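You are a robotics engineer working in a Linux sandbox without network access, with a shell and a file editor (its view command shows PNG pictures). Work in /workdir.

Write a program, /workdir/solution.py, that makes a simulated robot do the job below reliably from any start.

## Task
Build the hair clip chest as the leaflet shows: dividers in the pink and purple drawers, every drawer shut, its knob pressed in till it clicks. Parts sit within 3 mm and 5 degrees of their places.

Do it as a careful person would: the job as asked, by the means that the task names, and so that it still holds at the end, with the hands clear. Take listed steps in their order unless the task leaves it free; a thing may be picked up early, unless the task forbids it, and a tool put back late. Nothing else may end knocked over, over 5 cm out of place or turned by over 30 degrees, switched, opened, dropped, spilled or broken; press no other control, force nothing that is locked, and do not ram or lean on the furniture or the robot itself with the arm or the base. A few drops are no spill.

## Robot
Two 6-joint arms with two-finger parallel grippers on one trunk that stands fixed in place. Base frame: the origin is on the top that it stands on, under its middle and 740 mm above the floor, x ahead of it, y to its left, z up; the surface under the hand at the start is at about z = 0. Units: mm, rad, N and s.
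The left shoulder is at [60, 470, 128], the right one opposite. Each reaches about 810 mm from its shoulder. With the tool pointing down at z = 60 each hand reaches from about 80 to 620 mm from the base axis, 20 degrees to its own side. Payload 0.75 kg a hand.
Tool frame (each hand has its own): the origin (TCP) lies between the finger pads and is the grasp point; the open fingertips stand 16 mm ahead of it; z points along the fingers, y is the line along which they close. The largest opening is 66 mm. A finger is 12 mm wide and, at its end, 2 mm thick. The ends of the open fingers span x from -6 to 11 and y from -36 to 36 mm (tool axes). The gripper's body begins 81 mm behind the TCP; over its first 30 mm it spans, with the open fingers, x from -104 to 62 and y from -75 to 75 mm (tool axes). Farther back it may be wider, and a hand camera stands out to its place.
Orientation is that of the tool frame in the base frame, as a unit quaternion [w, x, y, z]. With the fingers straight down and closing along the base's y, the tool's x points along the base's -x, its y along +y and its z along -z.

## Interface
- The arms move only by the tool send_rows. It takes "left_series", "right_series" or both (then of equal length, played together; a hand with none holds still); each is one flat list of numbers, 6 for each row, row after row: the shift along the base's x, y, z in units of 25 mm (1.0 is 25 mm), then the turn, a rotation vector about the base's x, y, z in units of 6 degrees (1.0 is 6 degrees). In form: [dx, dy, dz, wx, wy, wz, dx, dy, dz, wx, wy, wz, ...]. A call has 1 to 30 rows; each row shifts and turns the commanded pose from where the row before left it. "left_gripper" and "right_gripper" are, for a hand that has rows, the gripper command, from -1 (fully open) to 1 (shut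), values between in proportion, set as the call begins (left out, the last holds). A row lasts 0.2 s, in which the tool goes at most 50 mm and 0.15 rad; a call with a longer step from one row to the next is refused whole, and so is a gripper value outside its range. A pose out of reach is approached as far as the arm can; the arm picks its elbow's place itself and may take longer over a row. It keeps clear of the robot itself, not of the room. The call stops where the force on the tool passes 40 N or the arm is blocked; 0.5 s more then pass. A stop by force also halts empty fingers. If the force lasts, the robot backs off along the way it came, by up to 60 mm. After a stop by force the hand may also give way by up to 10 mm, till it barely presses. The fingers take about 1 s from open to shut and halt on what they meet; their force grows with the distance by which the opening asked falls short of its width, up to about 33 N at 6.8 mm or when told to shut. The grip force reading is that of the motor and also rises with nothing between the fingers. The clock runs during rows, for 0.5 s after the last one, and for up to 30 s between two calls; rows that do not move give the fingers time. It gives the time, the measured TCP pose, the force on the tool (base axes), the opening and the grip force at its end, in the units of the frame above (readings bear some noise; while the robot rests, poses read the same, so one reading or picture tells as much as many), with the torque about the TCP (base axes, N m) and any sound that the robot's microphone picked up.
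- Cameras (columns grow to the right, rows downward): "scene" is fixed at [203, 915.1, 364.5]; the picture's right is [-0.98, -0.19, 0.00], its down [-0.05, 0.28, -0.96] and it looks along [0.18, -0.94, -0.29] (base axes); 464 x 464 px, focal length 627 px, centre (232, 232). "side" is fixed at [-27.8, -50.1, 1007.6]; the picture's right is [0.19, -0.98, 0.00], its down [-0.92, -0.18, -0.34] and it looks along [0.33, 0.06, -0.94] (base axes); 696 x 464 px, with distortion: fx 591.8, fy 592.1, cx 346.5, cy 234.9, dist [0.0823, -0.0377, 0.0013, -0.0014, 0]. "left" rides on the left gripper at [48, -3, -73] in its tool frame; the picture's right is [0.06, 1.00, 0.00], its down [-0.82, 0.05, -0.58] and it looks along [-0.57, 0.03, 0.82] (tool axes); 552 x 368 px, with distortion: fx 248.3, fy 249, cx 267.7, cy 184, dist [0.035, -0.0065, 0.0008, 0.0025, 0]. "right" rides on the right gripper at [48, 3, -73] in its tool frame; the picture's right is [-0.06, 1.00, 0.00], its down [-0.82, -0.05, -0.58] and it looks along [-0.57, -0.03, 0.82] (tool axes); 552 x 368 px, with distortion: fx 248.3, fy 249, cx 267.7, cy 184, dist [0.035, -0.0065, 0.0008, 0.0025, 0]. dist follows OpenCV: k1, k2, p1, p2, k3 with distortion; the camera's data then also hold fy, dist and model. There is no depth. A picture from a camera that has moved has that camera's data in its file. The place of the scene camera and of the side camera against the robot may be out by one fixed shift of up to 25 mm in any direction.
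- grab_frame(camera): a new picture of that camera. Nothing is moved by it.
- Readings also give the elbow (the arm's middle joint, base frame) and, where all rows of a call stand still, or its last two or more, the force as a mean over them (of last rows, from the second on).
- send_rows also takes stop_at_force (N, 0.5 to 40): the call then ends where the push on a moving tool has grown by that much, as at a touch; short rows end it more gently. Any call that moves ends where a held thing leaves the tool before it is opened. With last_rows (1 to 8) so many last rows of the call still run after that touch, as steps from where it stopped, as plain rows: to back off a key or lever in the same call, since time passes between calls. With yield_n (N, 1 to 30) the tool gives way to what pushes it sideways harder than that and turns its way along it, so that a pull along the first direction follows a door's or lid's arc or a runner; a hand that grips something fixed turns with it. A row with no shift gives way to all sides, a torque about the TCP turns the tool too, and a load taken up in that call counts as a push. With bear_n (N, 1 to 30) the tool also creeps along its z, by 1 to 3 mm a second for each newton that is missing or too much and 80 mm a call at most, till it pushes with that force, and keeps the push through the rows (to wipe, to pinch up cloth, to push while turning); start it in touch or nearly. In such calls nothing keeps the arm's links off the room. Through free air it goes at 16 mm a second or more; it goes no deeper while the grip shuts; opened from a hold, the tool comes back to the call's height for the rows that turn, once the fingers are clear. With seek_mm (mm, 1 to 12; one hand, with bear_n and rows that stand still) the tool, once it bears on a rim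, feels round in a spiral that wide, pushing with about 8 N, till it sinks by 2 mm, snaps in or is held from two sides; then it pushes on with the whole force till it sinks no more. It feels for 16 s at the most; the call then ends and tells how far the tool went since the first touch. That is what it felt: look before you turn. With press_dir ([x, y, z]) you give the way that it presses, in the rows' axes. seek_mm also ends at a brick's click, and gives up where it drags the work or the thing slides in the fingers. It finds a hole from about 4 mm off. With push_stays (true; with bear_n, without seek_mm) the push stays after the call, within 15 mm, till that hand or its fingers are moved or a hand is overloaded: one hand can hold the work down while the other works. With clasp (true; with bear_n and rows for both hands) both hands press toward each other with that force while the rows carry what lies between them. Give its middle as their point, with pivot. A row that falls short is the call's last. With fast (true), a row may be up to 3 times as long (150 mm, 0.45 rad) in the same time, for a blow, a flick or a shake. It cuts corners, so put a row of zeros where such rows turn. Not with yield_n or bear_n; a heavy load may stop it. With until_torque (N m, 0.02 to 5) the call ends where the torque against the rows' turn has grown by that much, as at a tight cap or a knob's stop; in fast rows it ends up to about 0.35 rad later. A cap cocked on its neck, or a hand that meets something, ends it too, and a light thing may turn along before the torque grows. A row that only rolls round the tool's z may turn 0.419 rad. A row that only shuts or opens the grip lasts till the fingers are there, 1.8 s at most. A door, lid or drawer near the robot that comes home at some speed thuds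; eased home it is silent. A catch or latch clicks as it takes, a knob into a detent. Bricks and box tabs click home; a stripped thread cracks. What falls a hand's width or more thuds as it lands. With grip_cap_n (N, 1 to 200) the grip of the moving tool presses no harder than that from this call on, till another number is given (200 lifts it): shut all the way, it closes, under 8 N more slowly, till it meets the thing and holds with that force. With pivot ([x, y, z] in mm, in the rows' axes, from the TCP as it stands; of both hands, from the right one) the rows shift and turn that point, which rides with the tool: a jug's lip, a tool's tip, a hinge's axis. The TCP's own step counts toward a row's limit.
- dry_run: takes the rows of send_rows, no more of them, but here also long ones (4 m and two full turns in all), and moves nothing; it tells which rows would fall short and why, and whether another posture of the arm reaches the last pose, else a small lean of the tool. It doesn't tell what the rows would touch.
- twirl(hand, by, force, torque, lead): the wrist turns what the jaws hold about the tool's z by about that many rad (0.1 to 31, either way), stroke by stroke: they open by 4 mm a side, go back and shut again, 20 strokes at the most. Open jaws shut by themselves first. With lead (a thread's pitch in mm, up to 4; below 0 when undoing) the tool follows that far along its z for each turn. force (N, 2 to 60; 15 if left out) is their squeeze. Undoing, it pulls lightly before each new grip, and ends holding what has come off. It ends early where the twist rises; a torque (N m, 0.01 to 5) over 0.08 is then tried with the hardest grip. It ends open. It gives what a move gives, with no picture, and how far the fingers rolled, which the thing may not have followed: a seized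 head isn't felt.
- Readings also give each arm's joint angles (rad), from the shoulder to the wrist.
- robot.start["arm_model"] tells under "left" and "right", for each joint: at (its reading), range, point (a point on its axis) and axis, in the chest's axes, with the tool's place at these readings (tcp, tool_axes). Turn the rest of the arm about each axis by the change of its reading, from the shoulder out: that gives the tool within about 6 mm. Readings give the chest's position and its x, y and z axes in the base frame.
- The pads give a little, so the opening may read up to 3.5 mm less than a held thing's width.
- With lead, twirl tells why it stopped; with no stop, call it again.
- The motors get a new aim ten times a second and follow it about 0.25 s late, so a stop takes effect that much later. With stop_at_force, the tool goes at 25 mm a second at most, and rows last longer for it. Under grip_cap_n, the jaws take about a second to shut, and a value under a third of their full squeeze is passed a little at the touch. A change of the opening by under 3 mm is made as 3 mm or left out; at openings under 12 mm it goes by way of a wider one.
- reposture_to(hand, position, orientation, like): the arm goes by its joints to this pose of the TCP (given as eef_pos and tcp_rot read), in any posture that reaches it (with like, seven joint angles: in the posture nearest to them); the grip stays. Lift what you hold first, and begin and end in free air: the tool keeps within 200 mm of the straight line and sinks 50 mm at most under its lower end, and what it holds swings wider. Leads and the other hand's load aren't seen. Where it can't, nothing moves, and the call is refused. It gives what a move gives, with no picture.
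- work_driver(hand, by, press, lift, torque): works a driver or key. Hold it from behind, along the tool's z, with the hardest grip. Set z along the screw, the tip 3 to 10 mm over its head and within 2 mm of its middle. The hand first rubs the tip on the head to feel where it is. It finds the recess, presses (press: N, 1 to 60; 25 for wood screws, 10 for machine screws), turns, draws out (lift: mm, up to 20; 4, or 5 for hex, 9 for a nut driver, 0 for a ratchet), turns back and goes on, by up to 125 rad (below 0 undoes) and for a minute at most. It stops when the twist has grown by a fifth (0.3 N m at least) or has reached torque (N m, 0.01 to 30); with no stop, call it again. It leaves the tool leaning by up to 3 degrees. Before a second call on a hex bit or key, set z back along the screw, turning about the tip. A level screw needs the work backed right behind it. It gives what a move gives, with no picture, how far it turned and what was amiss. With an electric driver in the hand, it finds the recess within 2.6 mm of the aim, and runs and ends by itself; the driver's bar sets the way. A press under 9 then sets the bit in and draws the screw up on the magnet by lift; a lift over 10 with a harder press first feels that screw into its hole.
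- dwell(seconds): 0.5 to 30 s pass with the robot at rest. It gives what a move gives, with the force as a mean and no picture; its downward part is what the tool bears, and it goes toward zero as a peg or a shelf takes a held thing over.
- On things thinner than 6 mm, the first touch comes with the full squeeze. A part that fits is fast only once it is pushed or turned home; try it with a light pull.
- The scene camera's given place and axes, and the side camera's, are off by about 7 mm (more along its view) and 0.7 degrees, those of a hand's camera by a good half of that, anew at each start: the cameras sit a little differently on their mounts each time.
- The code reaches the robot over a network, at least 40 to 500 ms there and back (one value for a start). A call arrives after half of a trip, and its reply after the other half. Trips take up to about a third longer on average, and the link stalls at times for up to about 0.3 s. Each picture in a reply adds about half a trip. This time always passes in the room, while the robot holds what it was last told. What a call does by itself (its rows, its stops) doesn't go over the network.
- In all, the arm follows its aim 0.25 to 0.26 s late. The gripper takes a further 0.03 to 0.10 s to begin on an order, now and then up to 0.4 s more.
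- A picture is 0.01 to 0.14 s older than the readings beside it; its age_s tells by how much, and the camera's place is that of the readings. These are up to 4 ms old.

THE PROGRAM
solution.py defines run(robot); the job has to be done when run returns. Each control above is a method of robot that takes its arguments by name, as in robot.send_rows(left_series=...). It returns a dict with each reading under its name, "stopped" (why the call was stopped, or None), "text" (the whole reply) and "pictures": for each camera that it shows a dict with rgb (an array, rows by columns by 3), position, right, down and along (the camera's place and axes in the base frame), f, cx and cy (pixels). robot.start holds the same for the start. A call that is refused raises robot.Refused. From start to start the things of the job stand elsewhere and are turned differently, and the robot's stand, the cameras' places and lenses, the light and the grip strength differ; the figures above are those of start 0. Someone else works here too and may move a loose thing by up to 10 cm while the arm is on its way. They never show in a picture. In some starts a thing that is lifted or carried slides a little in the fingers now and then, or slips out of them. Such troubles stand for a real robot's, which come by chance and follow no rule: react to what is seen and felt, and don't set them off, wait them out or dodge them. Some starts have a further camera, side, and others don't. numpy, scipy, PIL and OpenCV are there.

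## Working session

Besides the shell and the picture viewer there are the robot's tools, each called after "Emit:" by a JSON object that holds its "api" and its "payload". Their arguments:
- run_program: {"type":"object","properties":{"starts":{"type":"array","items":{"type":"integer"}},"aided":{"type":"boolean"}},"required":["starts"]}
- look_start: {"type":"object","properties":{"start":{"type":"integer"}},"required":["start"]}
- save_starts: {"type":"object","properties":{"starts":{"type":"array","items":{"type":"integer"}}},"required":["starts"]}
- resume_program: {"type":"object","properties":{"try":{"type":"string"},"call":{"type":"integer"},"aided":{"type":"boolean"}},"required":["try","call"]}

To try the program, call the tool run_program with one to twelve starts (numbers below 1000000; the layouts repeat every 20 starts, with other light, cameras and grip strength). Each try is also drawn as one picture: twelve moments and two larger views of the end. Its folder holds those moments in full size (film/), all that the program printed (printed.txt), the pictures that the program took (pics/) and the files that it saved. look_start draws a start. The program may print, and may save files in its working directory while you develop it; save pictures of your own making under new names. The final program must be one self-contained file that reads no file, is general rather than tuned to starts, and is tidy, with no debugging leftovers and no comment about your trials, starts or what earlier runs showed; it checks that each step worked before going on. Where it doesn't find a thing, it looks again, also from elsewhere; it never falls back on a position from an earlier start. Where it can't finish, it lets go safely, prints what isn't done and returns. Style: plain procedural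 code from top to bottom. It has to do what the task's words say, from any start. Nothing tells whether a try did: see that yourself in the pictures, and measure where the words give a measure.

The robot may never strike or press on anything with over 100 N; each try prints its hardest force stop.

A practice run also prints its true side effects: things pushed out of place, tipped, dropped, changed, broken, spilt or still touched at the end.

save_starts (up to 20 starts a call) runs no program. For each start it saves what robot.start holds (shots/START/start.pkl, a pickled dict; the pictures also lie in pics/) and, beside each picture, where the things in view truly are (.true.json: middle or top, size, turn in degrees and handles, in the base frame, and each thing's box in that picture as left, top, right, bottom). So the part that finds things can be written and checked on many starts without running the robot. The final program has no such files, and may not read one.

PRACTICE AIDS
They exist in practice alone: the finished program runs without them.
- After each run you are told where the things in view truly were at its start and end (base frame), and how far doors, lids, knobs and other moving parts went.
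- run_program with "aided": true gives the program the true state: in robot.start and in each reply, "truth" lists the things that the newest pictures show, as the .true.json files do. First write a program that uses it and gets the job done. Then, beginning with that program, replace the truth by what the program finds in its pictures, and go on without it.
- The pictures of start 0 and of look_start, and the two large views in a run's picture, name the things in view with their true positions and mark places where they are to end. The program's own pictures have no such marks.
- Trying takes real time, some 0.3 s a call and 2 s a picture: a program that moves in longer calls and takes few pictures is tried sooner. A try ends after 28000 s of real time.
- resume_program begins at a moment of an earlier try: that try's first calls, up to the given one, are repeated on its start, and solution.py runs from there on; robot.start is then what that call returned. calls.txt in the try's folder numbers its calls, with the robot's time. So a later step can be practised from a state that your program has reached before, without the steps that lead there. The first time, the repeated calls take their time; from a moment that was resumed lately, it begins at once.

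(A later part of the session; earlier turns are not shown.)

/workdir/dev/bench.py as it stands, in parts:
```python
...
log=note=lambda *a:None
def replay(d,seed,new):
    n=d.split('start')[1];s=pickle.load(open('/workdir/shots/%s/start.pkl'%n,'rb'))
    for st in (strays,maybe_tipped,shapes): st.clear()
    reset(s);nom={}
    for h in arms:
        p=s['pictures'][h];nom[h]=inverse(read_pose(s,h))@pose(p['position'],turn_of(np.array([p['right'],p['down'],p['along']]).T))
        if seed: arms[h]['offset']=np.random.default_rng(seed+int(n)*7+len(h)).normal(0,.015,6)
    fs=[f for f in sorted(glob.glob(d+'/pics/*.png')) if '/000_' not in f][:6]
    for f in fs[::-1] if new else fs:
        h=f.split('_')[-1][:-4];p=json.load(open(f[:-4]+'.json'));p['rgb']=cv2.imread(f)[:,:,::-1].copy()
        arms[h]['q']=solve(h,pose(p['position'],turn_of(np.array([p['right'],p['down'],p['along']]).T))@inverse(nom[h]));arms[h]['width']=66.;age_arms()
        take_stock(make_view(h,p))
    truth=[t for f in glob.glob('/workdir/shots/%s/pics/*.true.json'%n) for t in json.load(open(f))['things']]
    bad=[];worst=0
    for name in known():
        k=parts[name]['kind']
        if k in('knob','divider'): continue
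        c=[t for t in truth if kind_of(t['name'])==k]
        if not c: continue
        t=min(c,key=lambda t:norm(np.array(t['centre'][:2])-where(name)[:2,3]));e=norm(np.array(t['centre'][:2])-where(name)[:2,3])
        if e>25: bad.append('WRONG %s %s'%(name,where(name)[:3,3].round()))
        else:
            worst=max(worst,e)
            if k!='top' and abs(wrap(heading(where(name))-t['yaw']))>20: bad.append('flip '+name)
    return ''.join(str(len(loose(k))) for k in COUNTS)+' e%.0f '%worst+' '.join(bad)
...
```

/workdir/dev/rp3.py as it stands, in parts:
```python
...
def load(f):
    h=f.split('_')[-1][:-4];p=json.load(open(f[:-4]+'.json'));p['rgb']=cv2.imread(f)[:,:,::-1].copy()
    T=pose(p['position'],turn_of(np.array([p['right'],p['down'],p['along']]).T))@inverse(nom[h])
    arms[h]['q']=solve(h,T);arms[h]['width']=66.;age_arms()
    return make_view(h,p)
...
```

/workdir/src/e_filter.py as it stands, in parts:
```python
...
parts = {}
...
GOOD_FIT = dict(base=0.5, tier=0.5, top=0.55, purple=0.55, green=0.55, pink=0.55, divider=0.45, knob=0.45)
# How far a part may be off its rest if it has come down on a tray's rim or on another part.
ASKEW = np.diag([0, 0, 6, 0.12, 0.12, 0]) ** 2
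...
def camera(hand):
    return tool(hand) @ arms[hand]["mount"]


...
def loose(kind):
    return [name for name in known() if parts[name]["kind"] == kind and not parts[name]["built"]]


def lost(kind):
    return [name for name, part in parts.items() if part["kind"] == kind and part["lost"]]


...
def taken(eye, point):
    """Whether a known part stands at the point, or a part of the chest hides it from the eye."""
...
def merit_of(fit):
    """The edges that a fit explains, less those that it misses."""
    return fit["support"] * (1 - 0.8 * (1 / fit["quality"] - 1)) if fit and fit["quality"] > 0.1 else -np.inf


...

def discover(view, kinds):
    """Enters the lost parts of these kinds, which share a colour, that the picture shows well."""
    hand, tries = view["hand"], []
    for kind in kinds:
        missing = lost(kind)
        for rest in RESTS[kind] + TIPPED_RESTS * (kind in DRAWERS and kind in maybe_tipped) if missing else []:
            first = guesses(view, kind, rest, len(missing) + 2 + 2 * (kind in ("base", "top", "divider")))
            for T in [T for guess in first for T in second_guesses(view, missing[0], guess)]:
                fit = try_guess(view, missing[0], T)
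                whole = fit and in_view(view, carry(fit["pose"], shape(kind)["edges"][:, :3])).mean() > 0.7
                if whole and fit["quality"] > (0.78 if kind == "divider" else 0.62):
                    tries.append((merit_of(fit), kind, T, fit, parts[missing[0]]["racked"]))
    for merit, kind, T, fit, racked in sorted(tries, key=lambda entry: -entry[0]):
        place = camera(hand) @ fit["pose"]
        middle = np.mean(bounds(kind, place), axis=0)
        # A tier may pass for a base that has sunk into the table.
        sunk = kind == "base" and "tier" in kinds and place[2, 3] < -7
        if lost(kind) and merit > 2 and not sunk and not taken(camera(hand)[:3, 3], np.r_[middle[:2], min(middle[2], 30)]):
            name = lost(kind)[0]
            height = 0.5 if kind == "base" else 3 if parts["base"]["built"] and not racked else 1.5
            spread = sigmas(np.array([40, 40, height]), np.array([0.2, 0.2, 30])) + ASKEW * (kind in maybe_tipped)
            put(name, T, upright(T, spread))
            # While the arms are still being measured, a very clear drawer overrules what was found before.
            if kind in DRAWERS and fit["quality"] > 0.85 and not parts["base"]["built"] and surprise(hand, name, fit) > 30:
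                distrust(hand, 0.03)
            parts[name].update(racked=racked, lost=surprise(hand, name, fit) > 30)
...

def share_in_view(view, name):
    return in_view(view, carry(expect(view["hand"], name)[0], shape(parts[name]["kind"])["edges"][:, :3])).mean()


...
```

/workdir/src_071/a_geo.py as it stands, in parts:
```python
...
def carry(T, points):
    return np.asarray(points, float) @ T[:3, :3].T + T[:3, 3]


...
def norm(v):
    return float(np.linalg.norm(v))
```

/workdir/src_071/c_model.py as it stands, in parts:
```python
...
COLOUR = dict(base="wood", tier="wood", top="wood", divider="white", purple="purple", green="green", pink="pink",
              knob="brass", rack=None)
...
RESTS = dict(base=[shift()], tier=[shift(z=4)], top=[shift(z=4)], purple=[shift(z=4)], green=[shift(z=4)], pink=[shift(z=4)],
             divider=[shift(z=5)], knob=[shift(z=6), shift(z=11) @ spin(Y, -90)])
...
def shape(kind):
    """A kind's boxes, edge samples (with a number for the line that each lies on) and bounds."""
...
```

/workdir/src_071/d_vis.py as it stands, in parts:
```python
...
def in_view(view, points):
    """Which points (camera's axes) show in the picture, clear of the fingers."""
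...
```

```bash
cd /workdir && cat src/g_steps.py
```

```text
# ---------------------------------------------------------------- the steps of the leaflet

def chest_spot():
    """Where both arms reach the chest, clear of the trays on either side, and the middle of the lane between those."""
    y = where("base")[1, 3]
    spans = [np.array(bounds(parts[name]["kind"], where(name)))[:, 1] for name in known() if name != "base"]
    # The second nearest part on each side counts, so that one false sighting does no harm.
    right = sorted([y - 200] * 2 + [high for _, high in spans if high < y])[-2]
    left = sorted([y + 200] * 2 + [low for low, _ in spans if low > y])[1]
    y = min(max(0, right + 115), left - 133)
    return shift(346 + 0.22 * min(y, 0), y) @ spin(Z, -90 + 0.28 * min(y, 0)), (left + right) / 2


def base_route(hand, G, share):
    """The base's poses on the way to its spot. It makes a share of its turn in the lane, the way that the wrist can."""
    start, (spot, lane) = where("base"), chest_spot()
    ends = [solve(hand, T @ G) for T in (start, spot)]
    turn = 0.0
    if share == 1 and ends[0] is not None and ends[1] is not None:
        turn = np.degrees(ends[0][5] - ends[1][5]) * jacobian(hand, ends[0])[1][5, 5]
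    turn = share * (turn + wrap(heading(spot) - heading(start) - turn))
    stops = [(lane, f) for f in (0, 1 / 3, 2 / 3, 1)] + [(spot[1, 3], 1)]
    route = [shift(spot[0, 3], y, start[2, 3] + 6) @ spin(Z, heading(start) + turn * f) for y, f in stops]
    return [start, shift(z=6) @ start] + route


def plan_base():
    """The hand, the grasp and the share of the turn that take the base toward its spot with least strain."""
    plans = []
    for G, cost in GRIPS["base"][0]:
        for hand in arms if not cramped(where("base") @ G, "base") else ():
            for share in (1, 0.5, 0):
                route = base_route(hand, G, share)
                poses = [T @ G for T in route] + [route[0] @ G @ shift(z=-65), shift(z=70) @ route[-1] @ G]
                plans.append((cost + 3 * (1 - share) + strain(hand, *poses) / 3, hand, G, share))
    best = min(plans, key=lambda plan: plan[0], default=[np.inf])
    if best[0] == np.inf:
        raise Trouble("the base is out of reach")
    return best[1:]


def slide_base(robot, hand, G, share):
    """Takes the base by its middle wall and leads it just over the table."""
    pick(robot, hand, "base", G, *GRIPS["base"][1:])
    route = base_route(hand, inverse(parts["base"]["pose"]), share)
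    table = route[0][2, 3]
    try:
        press(robot, hand, *[holding("base", T) for T in route], pace=12)
        beyond = pose(np.clip(route[-1][:3, 3] - where("base")[:3, 3], -15, 15) * (X + Y)) @ route[-1]
        press(robot, hand, holding("base", route[-1]), holding("base", beyond), pace=5)
        press(robot, hand, holding("base", beyond), shift(z=table - where("base")[2, 3]) @ tool(hand), pace=5)
        log('  base', offset("base", route[-1]), share, hand)
    finally:
        put("base", shift(*where("base")[:2, 3], table) @ spin(Z, heading(where("base"))),
            sigmas(np.array([3, 3, 1]), np.array([0.3, 0.3, 2])))
        set_grip(robot, hand, 40)
        move(robot, hand, shift(z=70) @ tool(hand))
    find(robot, hand, "base")


def place_base(robot):
    """Brings the base to where both arms reach it, with its front toward the robot."""
    find(robot, "left", "base")
    view = look_down(robot, "right", where("base")[:3, 3], 230)
    if view:
        sight(view, "base")
    for _ in range(3):
        spot = chest_spot()[0]
        slide_base(robot, *plan_base())
        log('  base end', offset("base", spot), where("base")[:3, 3], heading(where("base")))
        if norm(offset("base", spot)) < 14 and abs(wrap(heading(where("base")) - heading(spot))) < 8:
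            break
    else:
        raise Trouble("the base does not follow")
    parts["base"]["built"] = True
    # The plinth tells the base from a tier, but its edges are too soft for fine work.
    edges = shape("base")["edges"]
    shape("base")["edges"] = edges[edges[:, 2] > PLINTH + 0.1]


def seat_on(storey):
    """The pose of the tier or top that sits on the storey, in the storey's axes."""
    return shift(z=STOREY + PLINTH * (storey == "base"))


def drawer_place(storey, side):
    """A shut drawer's pose in the axes of its storey."""
    return shift(31.5 * side, -2.0, 3.5 + PLINTH * (storey == "base"))


def put_drawer(robot, colour, storey, side):
    """Slides a drawer in as far as the fingers let it go."""
    hand, rear = "right", (0, 47, 10)

    def at(out, up=0.0):
        return where(storey) @ drawer_place(storey, side) @ shift(0, -out, up)

    name = fetch(robot, hand, colour, at(110), at(30))
    travel(robot, hand, holding(name, at(125, 20)))
    must_see(robot, hand, name, storey)
    arms[hand]["way_out"] = [holding(name, at(105, 3))]
    move(robot, hand, holding(name, at(105, 3)), holding(name, at(99, 2.5)), pace=8)
    work_in(robot, hand, name, lambda: at(95, 2.5), Y, [storey, name], point=rear)
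    # The chest slides easily, so only a picture tells that the drawer has gone in rather than pushed it along.
    press(robot, hand, holding(name, at(90, 2.5)), holding(name, at(83, 2)), pace=5)
    unseen = sight_all(robot, hand, storey, name)
    log('  entered', offset(name, at(95), rear), unseen)
    if unseen or offset(name, at(95), rear)[1] < 5:
        raise Trouble(name + " has not gone in")
    press(robot, hand, *[holding(name, at(out, up)) for out, up in ((83, 2), (30, 2), (28, -0.5))], pace=5)
    log('  slid', offset(name, at(28), rear), turn_of(inverse(at(0)) @ where(name)) * 57.3)
    out = -offset(name, at(0))[1]
    if out > 38:
        raise Trouble(name + " sticks")
    set_grip(robot, hand, 66)
    attach(name, storey, drawer_place(storey, side) @ shift(y=-out), sigmas(np.array([0.4, 2, 0.3]), 0.4))
    arms[hand]["way_out"] = []
    return name


def shut_drawer(robot, name, storey, side):
    """Pushes the drawer home with the fingertips."""
    hand = "right"
    tip = shift(0, -47, 17) @ spin(Z, 90) @ spin(Y, -25) @ DOWN @ shift(2.3, 0, -15.5)

    def at(out, up=0.0):
        return where(storey) @ drawer_place(storey, side) @ shift(0, -out, up)

    sight_all(robot, hand, storey, name)
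    out = -offset(name, at(0))[1]
    move(robot, hand, shift(z=30) @ tool(hand), at(out + 12, 32) @ tip, at(out + 8) @ tip, pace=10)
    set_grip(robot, hand, 24)
    press(robot, hand, at(out + 8) @ tip, at(min(out, 8)) @ tip, at(-2.5) @ tip, at(-2.5) @ tip, pace=4)
    log('  home', step_to(at(0) @ tip, tool(hand)))
    attach(name, storey, drawer_place(storey, side), sigmas(np.array([0.4, 1.5, 0.3]), 0.3))
    above = [(tip @ spin(Y, 25 - lean), lean / 100) for lean in (0, 12, 25)]
    move(robot, hand, at(15) @ tip, at(15, 60) @ easiest(hand, above, at(15, 30))[0], pace=12)
    set_grip(robot, hand, 66)
    must_see(robot, hand, storey, name)
    log('  end', offset(name, at(0)), turn_of(inverse(at(0)) @ where(name)) * 57.3)
    if offset(name, at(0))[1] < -2:
        raise Trouble(name + " is not shut")


def put_divider(robot, drawer, storey):
    """Leads a divider between the drawer's ribs and lets it slide down."""
    hand = "left"

    def at(z, forward=0):
        return where(drawer) @ shift(0, DIVIDER_PLACE[1, 3] - forward, z)

    name = fetch(robot, hand, "divider", at(12))
    travel(robot, hand, holding(name, at(52, 36)))
    must_see(robot, hand, storey, drawer, name)
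    arms[hand]["way_out"] = [holding(name, at(48))]
    move(robot, hand, holding(name, at(48)), holding(name, at(38)), pace=6)
    work_in(robot, hand, name, lambda: at(DRAWER_HEIGHT), -Z, [storey, drawer, name], push=4.5)
    work_in(robot, hand, name, lambda: at(RIB_HEIGHT), -Z, [storey, drawer, name], depth=3)
    # The fingertips stay above the storey's walls, as they would wedge between those when they open.
    for _ in range(4):
        rise = (where(storey) @ seat_on(storey))[2, 3] + 2.5 - carry(tool(hand), FINGER_LINES.reshape(-1, 3))[:, 2].min()
        log('  rise', rise)
        if abs(rise) < 2:
            break
        press(robot, hand, tool(hand), shift(z=rise) @ tool(hand))
    sight_all(robot, hand, storey, drawer, name)
    log('  in', offset(name, at(0)))
    if abs(offset(name, at(0))[1]) > 4 or offset(name, at(RIB_HEIGHT))[2] > -2:
        raise Trouble(name + " has missed its slot")
    set_grip(robot, hand, 53)
    attach(name, drawer, DIVIDER_PLACE, sigmas(np.array([0.7, 0.7, 3]), 1))
    arms[hand]["way_out"] = []
    return name


def divider_rise(robot, name, drawer, storey):
    """How high the divider stands over the drawer's floor, as seen from above; infinite if it does not show."""
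    set_grip(robot, "left", 62)
    view = look(robot, "left")
    if not (sight(view, storey) and sight(view, drawer)):
        raise Trouble(drawer + " is not where it was")
    attach(name, drawer, DIVIDER_PLACE, sigmas(np.array([0.2, 0.2, 4]), 0.7))
    seen = sight(view, name, (0,))
    log('  end', seen, offset(name, where(drawer) @ DIVIDER_PLACE), turn_of(inverse(where(drawer)) @ where(name)) * 57.3)
    return offset(name, where(drawer) @ DIVIDER_PLACE)[2] if seen else np.inf


def seat_divider(robot, name, drawer, storey):
    """Checks that the divider stands on the drawer's floor, and presses it down if not."""
    hand = "left"
    above = shift(z=where(drawer)[2, 3] + 71 - tool(hand)[2, 3]) @ tool(hand)
    move(robot, hand, above, pace=8)
    if divider_rise(robot, name, drawer, storey) > 2:
        tip = above.copy()
        tip[:3, 3] = carry(where(drawer) @ DIVIDER_PLACE, (0, 0, 28)) - tip[:3, :3] @ (3, 0, 15.5)
        set_grip(robot, hand, 16)
        move(robot, hand, shift(z=20) @ tip, pace=8)
        press(robot, hand, shift(z=20) @ tip, shift(z=-5) @ tip, pace=3)
        touch = tool(hand)[2, 3] - tip[2, 3]
        log('  touch', touch)
        move(robot, hand, above, pace=8)
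        if divider_rise(robot, name, drawer, storey) > 3 and touch > 5.5:
            raise Trouble(name + " does not stand in its slot")
    attach(name, drawer, DIVIDER_PLACE, sigmas(0.4, 0.7))


def watch_seam(robot, storey):
    """Brings the right hand's camera to where it sees the storey's front and side, and what comes down on it."""
    hand, seat = "right", where(storey) @ seat_on(storey)
    stands = [seat @ shift(z=5) @ spin(Z, 180 - bearing) @ spin(Y, -60) @ DOWN @ pose(-PAD) @ shift(18, 0, -170)
              for bearing in (55, 48, 62, 69, 76, 41)]
    stand = stands[int(np.argmin([strain(hand, T, T @ shift(z=-50)) + 0.03 * k for k, T in enumerate(stands)]))]
    set_grip(robot, hand, 66)
    travel(robot, hand, stand @ shift(z=-50))
    arms[hand]["way_out"] = [stand @ shift(z=-50)]
    move(robot, hand, stand)
    must_see(robot, hand, storey)


def gap_under(name, storey):
    """How high the highest corner of a tier or the top stands over its seat."""
    return max(offset(name, where(storey) @ seat_on(storey), (x, y, 0))[2] for x in (-64, 64) for y in (-46, 46))


def put_on(robot, kind, storey):
    """Presses a tier or the top onto the pegs of the storey below, while the other hand's camera watches."""
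    hand = "left"

    def at(z):
        return where(storey) @ seat_on(storey) @ shift(z=z)

    name = fetch(robot, hand, kind, at(0))
    watch_seam(robot, storey)
    travel(robot, hand, holding(name, at(30)))
    must_see(robot, hand, name)
    must_see(robot, "right", storey, name)
    arms[hand]["way_out"] = [holding(name, at(22))]
    move(robot, hand, holding(name, at(22)), holding(name, at(11)), pace=6)
    work_in(robot, hand, name, lambda: at(6), -Z, [storey, name], eye="right", push=3, depth=3, force=14)
    bear(robot, hand, arms[hand]["q"], -8 * Z, -18 * Z)
    bear(robot, hand, arms[hand]["q"], -18 * Z, -2 * Z)
    sight_all(robot, "right", storey, name)
    log('  home', offset(name, at(0)), turn_of(inverse(at(0)) @ where(name)) * 57.3, gap_under(name, storey))
    if gap_under(name, storey) > 2.5:
        raise Trouble(name + " does not go down")
    set_grip(robot, hand, 30)
    attach(name, storey, seat_on(storey), sigmas(0.3, 0.25))
    arms[hand]["way_out"] = []
    return name


def check_on(robot, name, storey):
    """Lifts the hand away and checks that the tier or the top stays on the storey."""
    move(robot, "left", shift(z=where(name)[2, 3] + 90 - tool("left")[2, 3]) @ tool("left"), pace=10)
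    must_see(robot, "right", storey, name)
    log('  end', offset(name, where(storey) @ seat_on(storey)), gap_under(name, storey))
    if gap_under(name, storey) > 2.5:
        raise Trouble(name + " does not sit on " + storey)
    move(robot, "right", tool("right") @ shift(z=-50))
    arms["right"]["way_out"] = []


def hold_down(robot):
    """Sets the right hand's fingertips on the front of the top and leans on it, so that the chest stands firm."""
    hand = "right"
    if arms[hand]["leaning"] is not None:
        return

    def at(z):
        return where("top") @ shift(0, -24, 10 + z) @ spin(Z, 90) @ spin(X, 25) @ spin(Y, 15) @ DOWN @ shift(2.3, 0, -15.5)

    park(robot, "left")
    set_grip(robot, hand, 66)
    travel(robot, hand, at(45))
    must_see(robot, hand, "top")
    set_grip(robot, hand, 0)
    move(robot, hand, at(6), pace=8)
    press(robot, hand, at(6), at(-3))
    push = -20 * Z - 3 * where("top")[:3, 1]
    bear(robot, hand, arms[hand]["q"], push / 6, push)
    arms[hand]["leaning"] = push
    log('  held', step_to(at(0), tool(hand)))


# Where the pin's tip is wiped to, about the hole as it is seen. Along x, the line of sight, that is least certain.
WIPES = ((0, 0), (-4, 0), (0, 0), (4, 0), (4, 2), (0, 2), (-4, 2), (-4, -2), (0, -2), (4, -2), (0, 0), (0, 0))


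def hole(drawer, out):
    """The pose of a knob whose pin's tip is so far before the drawer's hole."""
    return where(drawer) @ shift(0, -47 - out, HOLE_HEIGHT) @ spin(X, 90) @ spin(Z, -70) @ shift(z=-0.7)


def ajar(drawer, storey):
    """How far the drawer stands out of its shut place."""
    return max(0.0, -offset(drawer, where(storey))[1] - 1.5)


def clicked():
    return any("snap" in sound or "click" in sound for sound in sounds)


def pin_depth(name, drawer):
    return -offset(name, hole(drawer, 0))[2]


def lead_pin(robot, name, drawer, storey):
    """Sets the pin on the hole and wipes it about till it sinks in. A drawer that is ajar shuts on the way."""
    hand = "left"
    for _ in range(3):
        sight_all(robot, hand, storey, drawer, name)
        along, out = line_up(robot, hand, name, hole(drawer, 0), -Z, (0, 0)), ajar(drawer, storey)
        press(robot, hand, tool(hand), along(out + 1.5))
        loosen([drawer], sigmas(np.array([0, 0.5 + out / 4, 0]), 0))
        parts[drawer]["pose"] = where(drawer) @ shift(y=out)
        mouth, step = hole(drawer, 0), np.zeros(3)
        inward = -mouth[:3, 2]
        bear(robot, hand, arms[hand]["q"], 0 * inward, 5 * inward)
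        for target in WIPES:
            log('  wipe', offset(name, mouth), target)
            if pin_depth(name, drawer) > 1.2 and not clicked():
                wipe(robot, hand, -unit(step), 8 * inward)
                log('  sunk', offset(name, mouth))
            if pin_depth(name, drawer) > 2.2 or clicked():
                return
            step = mouth[:3, :2] @ (target - offset(name, mouth)[:2])
            wipe(robot, hand, step, 5 * inward + 2 * unit(step))
        bear(robot, hand, arms[hand]["q"], 5 * inward, 0 * inward)
        press(robot, hand, tool(hand), along(out - 4.5), pace=3)
    raise Trouble(name + " does not find its hole")


def press_home(robot, inward, most):
    """Presses ever harder along a line, with so many N at most, till the knob clicks."""
    hand, start, force = "left", tool("left"), 4
    q = arms[hand]["q"]
    while force < most and not clicked():
        gone = (tool(hand)[:3, 3] - start[:3, 3]) @ inward
        log('  push', force, gone)
        q = readings_for(hand, line(hand, true_joints(hand), [pose(inward * np.clip(gone + 1, 0, 3)) @ start], 50)[-1])
        bear(robot, hand, q, force * inward, (force + 4) * inward)
        force += 4
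    log('  pushed', force, clicked())
    bear(robot, hand, q, force * inward, inward)


def beside(drawer, storey):
    """The shift that takes something before the drawer out to the chest's left."""
    return pose(where(storey)[:3, 0] * -(135 + offset(drawer, where(storey))[0]))


def insert_knob(robot, drawer, storey):
    """Brings a knob before the drawer from the side, presses it in and lets go."""
    hand = "left"
    name = fetch(robot, hand, "knob", hole(drawer, 0))
    hold_down(robot)
    before = holding(name, hole(drawer, 18))
    travel(robot, hand, beside(drawer, storey) @ before)
    arms[hand]["way_out"] = [before, beside(drawer, storey) @ before]
    move(robot, hand, before)
    if drawer in sight_all(robot, hand, storey, drawer, name):
        raise Trouble(drawer + " is not where it was")
    move(robot, hand, holding(name, hole(drawer, 5)), pace=6)
    sounds.clear()
    lead_pin(robot, name, drawer, storey)
    press_home(robot, -hole(drawer, 0)[:3, 2], 20)
    if not clicked():
        sight_all(robot, hand, storey, drawer, name)
        log('  unclicked', pin_depth(name, drawer))
        if pin_depth(name, drawer) < 1.8:
            raise Trouble(name + " is not in its hole")
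    attach(name, drawer, inverse(where(drawer)) @ hole(drawer, -4.9), sigmas(np.array([0.5, 0.5, 1.5]), 1))
    back = tool(hand) @ shift(z=-28)
    arms[hand]["way_out"] = [back, beside(drawer, storey) @ back]
    set_grip(robot, hand, 30)
    return name


def put_knob(robot, drawer, storey):
    """Fits the drawer's knob, and presses it with the fingertips if it has not clicked or the drawer has crept out."""
    hand = "left"
    name = next((name for name, part in parts.items() if part["kind"] == "knob" and part["carrier"] == drawer), None)
    if not held(hand):
        hold_down(robot)
    if name:
        back = where(name) @ parts[name]["grasp"] @ shift(z=-28)
        set_grip(robot, hand, 30)
        travel(robot, hand, beside(drawer, storey) @ back)
        arms[hand]["way_out"] = [back, beside(drawer, storey) @ back]
    else:
        name = insert_knob(robot, drawer, storey)
    back, aside = arms[hand]["way_out"]
    move(robot, hand, back, pace=10)
    loosen([drawer, name], sigmas(np.array([0, 1.5, 0]), 0))
    if name in sight_all(robot, hand, storey, name) and not clicked():
        lose(name)
        raise Trouble(name + " has fallen out")
    out = ajar(drawer, storey)
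    log('  end', offset(name, where(storey)), out)
    if out > 1.5 or not clicked():
        tip, inward = where(name) @ parts[name]["grasp"], -hole(drawer, 0)[:3, 2]
        tip[:3, 3] = carry(where(name), (0, 0, 20.2)) - tip[:3, :3] @ (6, 0, 15.5)
        near = pose(-5 * inward) @ tip
        set_grip(robot, hand, 0)
        move(robot, hand, near, pace=8)
        press(robot, hand, near, pose((out + 3) * inward) @ tip, pace=4)
        press_home(robot, inward, 28)
        press(robot, hand, tool(hand), near, back, pace=4)
    if not clicked():
        raise Trouble(name + " does not click")
    move(robot, hand, aside)
    arms[hand]["way_out"] = []


# ---------------------------------------------------------------- the job

def attempt(robot, step, *arguments):
    """Carries a step out, trying again after trouble."""
    for tries_left in (4, 3, 2, 1, 0):
        try:
            return step(robot, *arguments)
        except (Trouble, robot.Refused) as trouble:
            print("Trouble:", trouble)
            log('TROUBLE', trouble)
            recover(robot, afresh=tries_left in (3, 1))
            if not tries_left:
                raise


def build(robot, to_do):
    """Goes through the leaflet, striking each finished stage off the list."""
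    attempt(robot, survey, SURVEY_ROWS[:1])
    attempt(robot, place_base)
    storey, drawers = "base", []
    for colour in DRAWERS:
        pair = []
        for side in (-1, 1):
            pair.append(attempt(robot, put_drawer, colour, storey, side))
            attempt(robot, shut_drawer, pair[-1], storey, side)
        to_do.pop(0)
        if colour != "green":
            for drawer in pair:
                attempt(robot, seat_divider, attempt(robot, put_divider, drawer, storey), drawer, storey)
            to_do.pop(0)
        drawers += [(drawer, storey) for drawer in reversed(pair)]
        below, storey = storey, attempt(robot, put_on, "top" if colour == "pink" else "tier", storey)
        attempt(robot, check_on, storey, below)
        to_do.pop(0)
    for drawer, storey in drawers:
        attempt(robot, put_knob, drawer, storey)
    to_do.pop(0)


def clear_hands(robot):
    for hand in arms:
        if held(hand):
            set_down(robot, hand)
    for hand in arms:
        park(robot, hand)


def run(robot):
    for state in (arms, parts, belief, strays, maybe_tipped, shapes, sounds):
        state.clear()
    set_up_arms(robot.start)
    set_up_filter(robot.start)
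    to_do = ["purple drawers", "their dividers", "first tier", "green drawers", "second tier", "pink drawers",
             "their dividers", "top", "knobs"]
    try:
        for hand in arms:
            take_command(robot, hand)
        build(robot, to_do)
    except (Trouble, robot.Refused):
        print("Not done:", ", ".join(to_do))
    try:
        attempt(robot, clear_hands)
    except (Trouble, robot.Refused):
        print("The hands could not be cleared.")
```

```bash
cd /workdir && cat src/c_model.py | head -110; python3 - <<'E'
import json,glob
for n in list(range(190,210)):
    t={}
    for f in glob.glob('shots/%d/pics/*.true.json'%n):
        for x in json.load(open(f))['things']: t[x['name']]=x
    print(n%20,[(k[-8:],[round(v) for v in x['centre']],round(x['yaw'])) for k,x in t.items() if any(w in k for w in('base','tier','top','lid')) and 'tray' not in k])
E
```

```text
# ---------------------------------------------------------------- the parts' shapes
# A part's origin is the middle of its foot; x runs along its width and its front faces -y.

PLINTH, FLOOR, STOREY = 18.0, 4.3, 39.2
DRAWERS = ("purple", "green", "pink")
DRAWER_HEIGHT, RIB_HEIGHT, HOLE_HEIGHT = 34.0, 27.4, 17.0
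DIVIDER_PLACE = shift(0, 3.05, 3.8)


def tier_boxes(z):
    top = z + STOREY
    return [(-68, 68, -50, 50, z, z + FLOOR), (-68, -60, -50, 50, z, top), (60, 68, -50, 50, z, top),
            (-68, 68, 44.8, 50, z, top), (-3, 3, -50, 50, z, top)]


DRAWER_BOXES = [(-28, 28, -47, 47, 0, 3), (-28, -25, -47, 47, 0, DRAWER_HEIGHT), (25, 28, -47, 47, 0, DRAWER_HEIGHT),
                (-28, 28, 44, 47, 0, DRAWER_HEIGHT), (-28, 28, -47, -41, 0, DRAWER_HEIGHT)]
RIB_BOXES = [(x, x + 5, y, y + 2.6, 0, RIB_HEIGHT) for x in (-26.8, 21.8) for y in (-1.65, 5.15)]
KNOB_PROFILE = [(0.7, 0), (0.7, 1.3), (1.4, 2.05), (5.6, 2.05), (5.6, 4.8), (6.3, 4.8), (10.5, 3.3), (11.2, 3.3),
                (11.2, 6.7), (12, 7.5), (19.2, 7.5), (20.2, 6.7), (20.2, 0)]
BOXES = dict(base=tier_boxes(PLINTH) + [(-78, 78, -59, 59, 0, PLINTH)], tier=tier_boxes(0),
             top=[(-68, 68, -50, 50, 0, 10), (-33, 33, -6, 6, 26, 36)], divider=[(-24.5, 24.5, -1.5, 1.5, 0, 28)],
             purple=DRAWER_BOXES + RIB_BOXES, green=DRAWER_BOXES, pink=DRAWER_BOXES + RIB_BOXES,
             rack=[(-40, 40, -40, 40, -5, 7)],
             knob=[(-a, a, -b, b, 12, 19) for a, b in ((7.1, 2.4), (5.3, 5.3), (2.4, 7.1))]
             + [(-3.1, 3.1, -3.1, 3.1, 6, 6.5), (-2.5, 2.5, -2.5, 2.5, 6, 20), (-1, 1, -1, 1, 0, 6)])
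COLOUR = dict(base="wood", tier="wood", top="wood", divider="white", purple="purple", green="green", pink="pink",
              knob="brass", rack=None)
COUNTS = dict(base=1, tier=2, top=1, purple=2, green=2, pink=2, divider=4, knob=6)
# How each kind may rest: on the table, on a tray, in a rack, or lying.
RESTS = dict(base=[shift()], tier=[shift(z=4)], top=[shift(z=4)], purple=[shift(z=4)], green=[shift(z=4)], pink=[shift(z=4)],
             divider=[shift(z=5)], knob=[shift(z=6), shift(z=11) @ spin(Y, -90)])
# How a drawer may have tipped over: onto an end, onto a side, or upside down.
TIPPED_RESTS = [shift(0, -17, 47) @ spin(X, -90), shift(-17, 0, 28) @ spin(Y, 90), shift(z=34) @ spin(Y, 180)]
LIKE_SIDES = dict(top=[shift(), spin(Z, 180)], divider=[shift(), spin(Z, 180)], knob=[spin(Z, a) for a in range(0, 360, 30)])
shapes = {}


def inside(boxes, points):
    return ((points[:, None] > boxes[:, 0::2]) & (points[:, None] < boxes[:, 1::2])).all(2).any(1)


def hidden(boxes, eye, points):
    """Which points a box hides from the eye."""
    d = points - eye + 1e-9
    low, high = (boxes[:, 0::2] + 0.15 - eye) / d[:, None], (boxes[:, 1::2] - 0.15 - eye) / d[:, None]
    enter, leave = np.minimum(low, high).max(2), np.maximum(low, high).min(2)
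    return ((enter < leave) & (enter < 1) & (leave > 0)).any(1)


def box_edges(boxes, spacing):
    """Samples of the outer edges: point, the normals of the two faces, the length that each stands for."""
    rows = []
    for box in boxes:
        for a in range(3):
            b, c = (a + 1) % 3, (a + 2) % 3
            length = box[2 * a + 1] - box[2 * a]
            count = max(1, int(round(length / spacing)))
            for i, j in ((0, 0), (0, 1), (1, 0), (1, 1)):
                for k in range(count):
                    point = np.zeros(3)
                    point[[a, b, c]] = box[2 * a] + (k + 0.5) * length / count, box[2 * b + i], box[2 * c + j]
                    rows.append(np.r_[point, np.eye(3)[b] * (2 * i - 1), np.eye(3)[c] * (2 * j - 1), length / count])
    E = np.array(rows)
    p, m, n = E[:, :3], 0.2 * E[:, 3:6], 0.2 * E[:, 6:9]
    return np.unique(E[~(inside(boxes, p + m - n) | inside(boxes, p - m + n) | inside(boxes, p + m + n))].round(4), axis=0)


def round_edges(profile):
    """The like for a turned part: its rims, and the lines between narrow facets along it."""
    rows = []
    profile = np.array(profile, float)
    runs = unit(np.diff(profile, axis=0))
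    for angle in np.arange(36) * 10.0:
        here, before, after = (spin(Z, angle + d)[:3, :3] for d in (0, -5, 5))
        normals = [np.array([dz, 0, -dr]) for dz, dr in runs]
        for k, ((z0, r0), (z1, r1)) in enumerate(zip(profile[:-1], profile[1:])):
            if k and runs[k - 1, 0] * runs[k, 1] < runs[k - 1, 1] * runs[k, 0] and (r0 > 4 or angle % 30 == 0):
                length = r0 / (5.7 if r0 > 4 else 1.9)
                rows.append(np.r_[here @ (r0, 0, z0), here @ normals[k - 1], here @ normals[k], length])
            for f in (np.arange(int(z1 - z0)) + 0.5) / max(int(z1 - z0), 1):
                point = here @ (r0 + f * (r1 - r0), 0, z0 + f * (z1 - z0))
                rows.append(np.r_[point, before @ normals[k], after @ normals[k], 1])
    return np.array(rows)


def shape(kind):
    """A kind's boxes, edge samples (with a number for the line that each lies on) and bounds."""
    if kind not in shapes:
        boxes = np.array(BOXES[kind], float)
        E = round_edges(KNOB_PROFILE) if kind == "knob" else box_edges(boxes, 1.5 if kind == "divider" else 3.0)
        if kind == "base":
            E = E[(np.abs(E[:, 0]) < 69) | (np.abs(E[:, 1]) < 50.5)]
        if kind == "top":
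            E = E[E[:, 2] < 11]
        if kind in DRAWERS:
            faint = (np.abs(E[:, 0]) < 24.5) & (np.abs(E[:, 1]) < 9) & ((E[:, 1] > 7) | (E[:, 4] + E[:, 7] == 0))
            ring = [np.array([np.cos(a), 0, np.sin(a)]) for a in np.arange(12) * np.pi / 6]
            E = np.r_[E[~faint], [np.r_[2.6 * r + (0, -47, HOLE_HEIGHT), -Y, -r, 1.5] for r in ring]]
        lines = np.c_[E[:, 3:9].round(), (E[:, :3] * E[:, 3:6]).sum(1).round(), (E[:, :3] * E[:, 6:9]).sum(1).round()]
        E = np.c_[E, np.unique(lines + 0.0, axis=0, return_inverse=True)[1].ravel()]
        shapes[kind] = dict(boxes=boxes, edges=E, low=boxes[:, 0::2].min(0), high=boxes[:, 1::2].max(0))
    return shapes[kind]
10 [('est base', [390, -69, 32], -167), ('est tier', [439, 285, 27], -90), ('hest top', [454, 128, 22], -90)]
11 [('est base', [338, 28, 32], -96), ('est tier', [389, 385, 27], -90), ('hest top', [404, 228, 22], -90)]
12 [('est base', [410, 35, 32], -172), ('est tier', [439, 385, 27], -90), ('hest top', [454, 228, 22], -90)]
13 [('est base', [372, 16, 32], 148), ('est tier', [439, 385, 27], -90), ('hest top', [454, 228, 22], -90)]
14 [('est base', [371, 3, 32], 179), ('est tier', [439, 335, 27], -90), ('hest top', [454, 178, 22], -90)]
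15 [('est base', [375, 14, 32], -23), ('est tier', [439, 385, 27], -90), ('hest top', [454, 228, 22], -90)]
16 [('est base', [407, 51, 32], -2), ('est tier', [439, 385, 27], -90), ('hest top', [454, 228, 22], -90)]
17 [('est base', [402, -74, 32], -100), ('est tier', [439, 285, 27], -90), ('hest top', [454, 128, 22], -90)]
18 [('est base', [360, 8, 32], -154), ('est tier', [439, 385, 27], -90), ('hest top', [454, 228, 22], -90)]
19 [('est base', [398, 28, 32], -96), ('est tier', [439, 385, 27], -90), ('hest top', [454, 228, 22], -90)]
0 [('est base', [416, 26, 32], 11), ('est tier', [439, 385, 27], -90), ('hest top', [454, 228, 22], -90)]
1 [('est base', [383, 27, 32], -76), ('est tier', [439, 385, 27], -90), ('hest top', [454, 228, 22], -90)]
2 [('est base', [370, 22, 32], -113), ('est tier', [439, 385, 27], -90), ('hest top', [454, 228, 22], -90)]
3 [('est base', [403, 18, 32], -83), ('est tier', [439, 385, 27], -90), ('hest top', [454, 228, 22], -90)]
4 [('est base', [401, 36, 32], -166), ('est tier', [439, 385, 27], -90), ('hest top', [454, 228, 22], -90)]
5 [('est base', [362, 29, 32], -142), ('est tier', [439, 385, 27], -90), ('hest top', [454, 228, 22], -90)]
6 [('est base', [395, 9, 32], -95), ('est tier', [439, 385, 27], -90), ('hest top', [454, 228, 22], -90)]
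7 [('est base', [382, 32, 32], -167), ('est tier', [439, 385, 27], -90), ('hest top', [454, 228, 22], -90)]
8 [('est base', [419, 45, 32], -6), ('est tier', [439, 385, 27], -90), ('hest top', [454, 228, 22], -90)]
9 [('est base', [369, 22, 32], 36), ('est tier', [439, 385, 27], -90), ('hest top', [454, 228, 22], -90)]
```

```bash
cd /workdir && cat > dev/bench2.py <<'E'
import os,sys
src=open('/workdir/dev/bench.py').read()
head,tail=src.split("def replay(d,seed,new):")
exec(head)
import inspect
code=open('/workdir/%s/e_filter.py'%sys.argv[1]).read()
i=code.index('def discover(');j=code.index('def share_in_view')
code=code[i:j].replace("        if lost(kind) and merit > 2","        if COLOUR[kind]=='wood' and (kind,tuple((place[:2,3]/30).round())) not in shown: shown.add((kind,tuple((place[:2,3]/30).round())));print('   ',hand,kind,place[:3,3].round(),'merit %.0f q %.2f whole %.2f'%(merit,fit['quality'],in_view(view, carry(fit['pose'], shape(kind)['edges'][:, :3])).mean()),'taken' if taken(camera(hand)[:3, 3], np.r_[middle[:2], min(middle[2], 30)]) else '')\n        if lost(kind) and merit > 2").replace("    hand, tries = view[\"hand\"], []","    hand, tries = view[\"hand\"], [];shown=set();'base' in kinds and print('  pic',hand,camera(hand)[:3,3].round())")
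exec(code)
exec("def replay(d,seed,new):"+tail)
E
(python3 dev/bench2.py src new 0 runs/067_start203 runs/065_start191 > v/b1.txt 2>&1 &); python3 dev/bench2.py src new 1 runs/067_start204 runs/065_start199 > v/b2.txt 2>&1; sleep 5; cat v/b1.txt v/b2.txt
```

```text
  pic right [ 283. -361.  320.]
  pic right [ 281. -200.  319.]
  pic right [191. -49. 302.]
    right top [433.   9.   0.] merit 29 q 0.73 whole 0.96 
  pic left [200.  65. 298.]
  pic left [271. 223. 318.]
    left tier [294. 394.   9.] merit 143 q 0.89 whole 0.94 
    left base [300. 391. -13.] merit 131 q 0.78 whole 0.92 taken
    left tier [317. 390.   6.] merit 60 q 0.67 whole 0.82 taken
  pic left [268. 372. 316.]
    left tier [433. 390.   5.] merit 95 q 0.84 whole 1.00 
    left base [433. 389. -13.] merit 76 q 0.69 whole 1.00 taken
067_start203 ['02122246 e7 WRONG top [436.   6.   1.]']
  pic right [ 270. -367.  318.]
  pic right [ 269. -205.  318.]
    right tier [341.  31.  18.] merit 131 q 0.92 whole 0.75 
    right base [341.  31.   0.] merit 128 q 0.83 whole 0.75 
    right top [359.  24.  -5.] merit 31 q 0.70 whole 0.73 taken
  pic right [186. -46. 295.]
    right top [403. 233.   4.] merit 58 q 0.91 whole 0.76 
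    right top [403. 278.   3.] merit 22 q 0.66 whole 0.70 taken
  pic left [185.  72. 313.]
  pic left [263. 215. 319.]
  pic left [262. 364. 316.]
    left tier [380. 390.   3.] merit 115 q 0.90 whole 1.00 
065_start191 ['11122246 e10 ']
  pic right [ 291. -365.  313.]
  pic right [ 284. -201.  309.]
  pic right [201. -56. 296.]
  pic left [199.  65. 286.]
    left tier [399.  43.   6.] merit 113 q 0.89 whole 0.94 
    left base [401.  20. -13.] merit 113 q 0.83 whole 0.93 taken
    left top [391.  22.  33.] merit 30 q 0.69 whole 0.91 taken
    left top [409.  23.  24.] merit 25 q 0.66 whole 0.96 taken
    left top [419.   2. -56.] merit 23 q 0.67 whole 0.89 
  pic left [283. 206. 306.]
    left top [460. 212.  -7.] merit 63 q 0.94 whole 1.00 
    left top [479. 196.  12.] merit 23 q 0.64 whole 1.00 taken
  pic left [289. 360. 321.]
    left tier [325. 377.   6.] merit 138 q 0.92 whole 1.00 
    left base [321. 377. -13.] merit 111 q 0.76 whole 1.00 taken
    left tier [453. 373.   5.] merit 100 q 0.87 whole 1.00 
    left base [453. 373. -13.] merit 72 q 0.68 whole 1.00 
067_start204 ['02122246 e19 WRONG tier 1 [403.  20.   7.]']
  pic right [ 274. -371.  312.]
  pic right [ 282. -222.  308.]
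  pic right [207. -69. 289.]
    right base [411.   9.   3.] merit 88 q 0.77 whole 0.70 
    right top [440.  -7.  -4.] merit 23 q 0.67 whole 0.79 taken
  pic left [189.  52. 293.]
  pic left [270. 208. 320.]
    left tier [291. 378.  -2.] merit 138 q 0.91 whole 0.90 
    left top [452. 227.   5.] merit 57 q 0.93 whole 1.00 
    left top [300. 390.  16.] merit 37 q 0.74 whole 0.90 taken
  pic left [269. 365. 321.]
    left tier [436. 380.   2.] merit 71 q 0.75 whole 1.00 
065_start199 ['12122216 e23 WRONG base [412.   7.   1.]']
```

```bash
cd /workdir && python3 - <<'E'
p='src/e_filter.py';s=open(p).read()
old='''        missing = lost(kind)
        for rest in RESTS'''
new='''        missing = lost(kind)
        # The top has the outline of the base and of a tier, so it has to show clearly while the base is loose.
        least = 0.78 if kind == "divider" or (kind == "top" and not parts["base"]["built"]) else 0.62
        for rest in RESTS'''
assert old in s;s=s.replace(old,new)
old='''                if whole and fit["quality"] > (0.78 if kind == "divider" else 0.62):
                    tries.append((merit_of(fit), kind, T, fit, parts[missing[0]]["racked"]))
'''
new='''                if whole and fit["quality"] > least:
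                    merit = merit_of(fit) * (PLINTH_BONUS if kind == "base" else 1)
                    tries.append((merit, kind, T, fit, parts[missing[0]]["racked"]))
'''
assert old in s;s=s.replace(old,new)
old='''# How far a part may be off its rest'''
new='''# The plinth's edges are faint, so without this a tier would fit the base as well as the base does.
PLINTH_BONUS = 1.08
# How far a part may be off its rest'''
assert old in s;s=s.replace(old,new)
open(p,'w').write(s)
E
L=$(ls -d runs/065_* runs/067_* runs/071_*); A=$(echo "$L" | sed -n '1~2p'); B=$(echo "$L" | sed -n '2~2p')
(python3 dev/bench2.py src new 0,1,2 $A > v/b1.txt 2>&1 &); python3 dev/bench2.py src new 0,1,2 $B > v/b2.txt 2>&1; while pgrep -f bench2.py >/dev/null; do sleep 5; done; grep -h _start v/b1.txt v/b2.txt | sort
```

```text
Still running in the background as job /tmp/bash_jobs.1000/246b40fe8134 (pid 24559).
```

```bash
cd /workdir && grep -h _start v/b1.txt v/b2.txt | sort; python3 - <<'E'
import re,numpy as np
L=(open('v/b1.txt').read()+open('v/b2.txt').read()).split('  pic ')
onbase=[];ontier=[];tops=[]
for b in L:
    c=[(m[1],np.array([float(v) for v in m[2].split()]),float(m[3]),float(m[4]),m[5]) for m in re.findall(r'(left|right) (\w+) \[([^\]]+)\] merit (-?\d+) q ([\d.]+) whole [\d.]+ ?(taken)?',b)]
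    for k,p,m,q,t in c:
        if k=='top' and not t: tops.append((q,p))
    bs=[x for x in c if x[0]=='base']
    if bs:
        x=bs[0];ts=[y for y in c if y[0]=='tier' and np.linalg.norm(y[1][:2]-x[1][:2])<40]
        (onbase if x[1][1]<120 else ontier).append(round(x[2]/ts[0][2],2) if ts else 9)
print(sorted(onbase));print(sorted(ontier));print(sorted(q for q,p in tops))
E
```

```text
065_start190 ['12122236 e6 ', '12122236 e4 ', '12122236 e11 ']
065_start191 ['11122246 e10 ', '11122246 e8 ', '11122246 e8 ']
065_start192 ['12122246 e7 ', '12122246 e7 ', '12122246 e7 ']
065_start193 ['12122246 e3 ', '12122246 e3 ', '12122246 e3 ']
065_start194 ['12122246 e4 ', '12122246 e4 ', '12122246 e4 ']
065_start195 ['12122246 e11 ', '12122246 e4 ', '12122246 e10 ']
065_start196 ['12122246 e10 flip base', '12122246 e24 flip base', '12122246 e10 flip base']
065_start197 ['12122246 e10 ', '12022246 e6 ', '12122246 e11 ']
065_start198 ['12122246 e1 ', '12122246 e9 ', '12122246 e4 ']
065_start199 ['12122216 e22 ', '12122216 e23 WRONG base [412.   7.   1.]', '12122216 e17 ']
065_start200 ['12122246 e4 ', '12122246 e4 ', '12122246 e5 ']
065_start201 ['12122246 e3 ', '12122246 e3 ', '12122246 e3 ']
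067_start191 ['11122246 e11 ', '11122246 e8 ', '11122246 e8 ']
067_start202 ['12122246 e4 ', '12122246 e5 ', '12122246 e4 ']
067_start203 ['12122246 e8 ', '12122246 e7 ', '12122246 e7 ']
067_start204 ['12122246 e2 ', '02122246 e19 WRONG tier 1 [403.  20.   7.]', '02122246 e19 WRONG tier 1 [413.  25.   7.]']
067_start205 ['12122246 e11 ', '12122246 e11 ', '12122246 e11 ']
067_start206 ['12122246 e2 ', '12122246 e2 ', '12122246 e2 ']
067_start207 ['12122236 e5 ', '12122246 e13 ', '12122236 e5 ']
067_start208 ['12122246 e8 ', '12122246 e8 ', '12122246 e8 ']
067_start209 ['12122226 e14 ', '12122226 e12 ', '12122226 e22 ']
067_start211 ['12122246 e7 flip purple 1', '12122246 e7 flip purple 1', '12122246 e15 flip purple 1']
067_start222 ['12122246 e5 ', '12122246 e15 ', '12122246 e5 ']
067_start224 ['12122216 e12 ', '12122216 e17 ', '12122216 e17 ']
071_start209 ['12122206 e14 ', '10122206 e13 WRONG top [547. 219.   4.]', '10122206 e23 WRONG top [554. 221.   4.]']
071_start211 ['11122246 e7 flip purple 1', '11122246 e7 flip purple 1', '11122245 e8 flip purple 1']
071_start225 ['12122246 e11 ', '12122246 e11 ', '12122246 e11 ']
071_start226 ['12122246 e2 ', '12122246 e2 ', '12122246 e2 ']
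071_start227 ['12122226 e6 ', '12122226 e6 ', '12122226 e6 ']
071_start228 ['12122226 e7 ', '12122226 e7 ', '12122226 e7 ']
071_start229 ['12122246 e10 ', '12122246 e12 ', '12122246 e10 ']
071_start230 ['12122246 e5 ', '12122246 e22 ', '12122246 e8 ']
071_start231 ['11122246 e8 flip purple 1', '11122246 e10 flip purple 1', '11122246 e9 flip purple 1']
071_start232 ['12122246 e7 ', '12122246 e7 ', '12122246 e7 ']
071_start233 ['12122246 e3 ', '12122246 e4 ', '12122246 e3 ']
071_start234 ['12122246 e5 ', '12122246 e5 ', '12122246 e5 ']
[0.91, 0.92, 0.92, 0.94, 0.94, 0.95, 1.02, 1.02, 1.02, 1.02, 1.03, 1.03, 1.03, 1.03, 1.04, 1.04, 1.04, 1.04, 1.05, 1.05, 1.05, 1.05, 1.05, 1.05, 1.06, 1.06, 1.06, 1.06, 1.06, 1.07, 1.07, 1.07, 1.07, 1.08, 1.08, 1.08, 1.08, 1.08, 1.09, 1.09, 1.09, 1.11, 1.11, 1.11, 1.11, 1.11, 1.11, 1.11, 1.11, 1.12, 1.12, 1.12, 1.12, 1.12, 1.12, 1.12, 1.13, 1.13, 1.13, 1.13, 1.13, 1.13, 1.13, 1.13, 1.15, 1.15, 1.15, 1.15, 1.15, 1.15, 1.16, 1.16, 1.16, 1.19, 1.2, 1.2, 1.2, 1.2, 1.2, 1.21, 1.21, 1.21, 1.23, 1.23, 1.24, 1.24, 1.29, 1.29, 1.3, 1.82, 9, 9, 9, 9, 9, 9, 9, 9, 9, 9, 9, 9, 9, 9, 9, 9, 9, 9]
[0.87, 0.87]
[0.78, 0.81, 0.82, 0.82, 0.85, 0.85, 0.86, 0.87, 0.87, 0.87, 0.89, 0.89, 0.89, 0.9, 0.9, 0.9, 0.9, 0.9, 0.9, 0.9, 0.91, 0.91, 0.91, 0.91, 0.91, 0.91, 0.91, 0.91, 0.92, 0.93, 0.93, 0.93, 0.93, 0.93, 0.93, 0.93, 0.93, 0.93, 0.93, 0.93, 0.93, 0.93, 0.93, 0.93, 0.93, 0.93, 0.93, 0.93, 0.93, 0.93, 0.93, 0.93, 0.93, 0.93, 0.93, 0.93, 0.94, 0.94, 0.94, 0.94, 0.94, 0.94, 0.94, 0.94, 0.94, 0.94, 0.94, 0.94, 0.94, 0.94, 0.94, 0.94, 0.94, 0.94, 0.94, 0.94, 0.94, 0.94, 0.94, 0.94, 0.95, 0.95, 0.95, 0.95, 0.95, 0.95, 0.95, 0.95, 0.96, 0.96, 0.96, 0.96, 0.96, 0.96, 0.96, 0.96, 0.96, 0.96, 0.96, 0.96, 0.96, 0.96, 0.97, 0.97, 0.97, 0.97, 0.97, 0.97, 0.97, 0.97, 0.97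, 0.97, 0.97]
```

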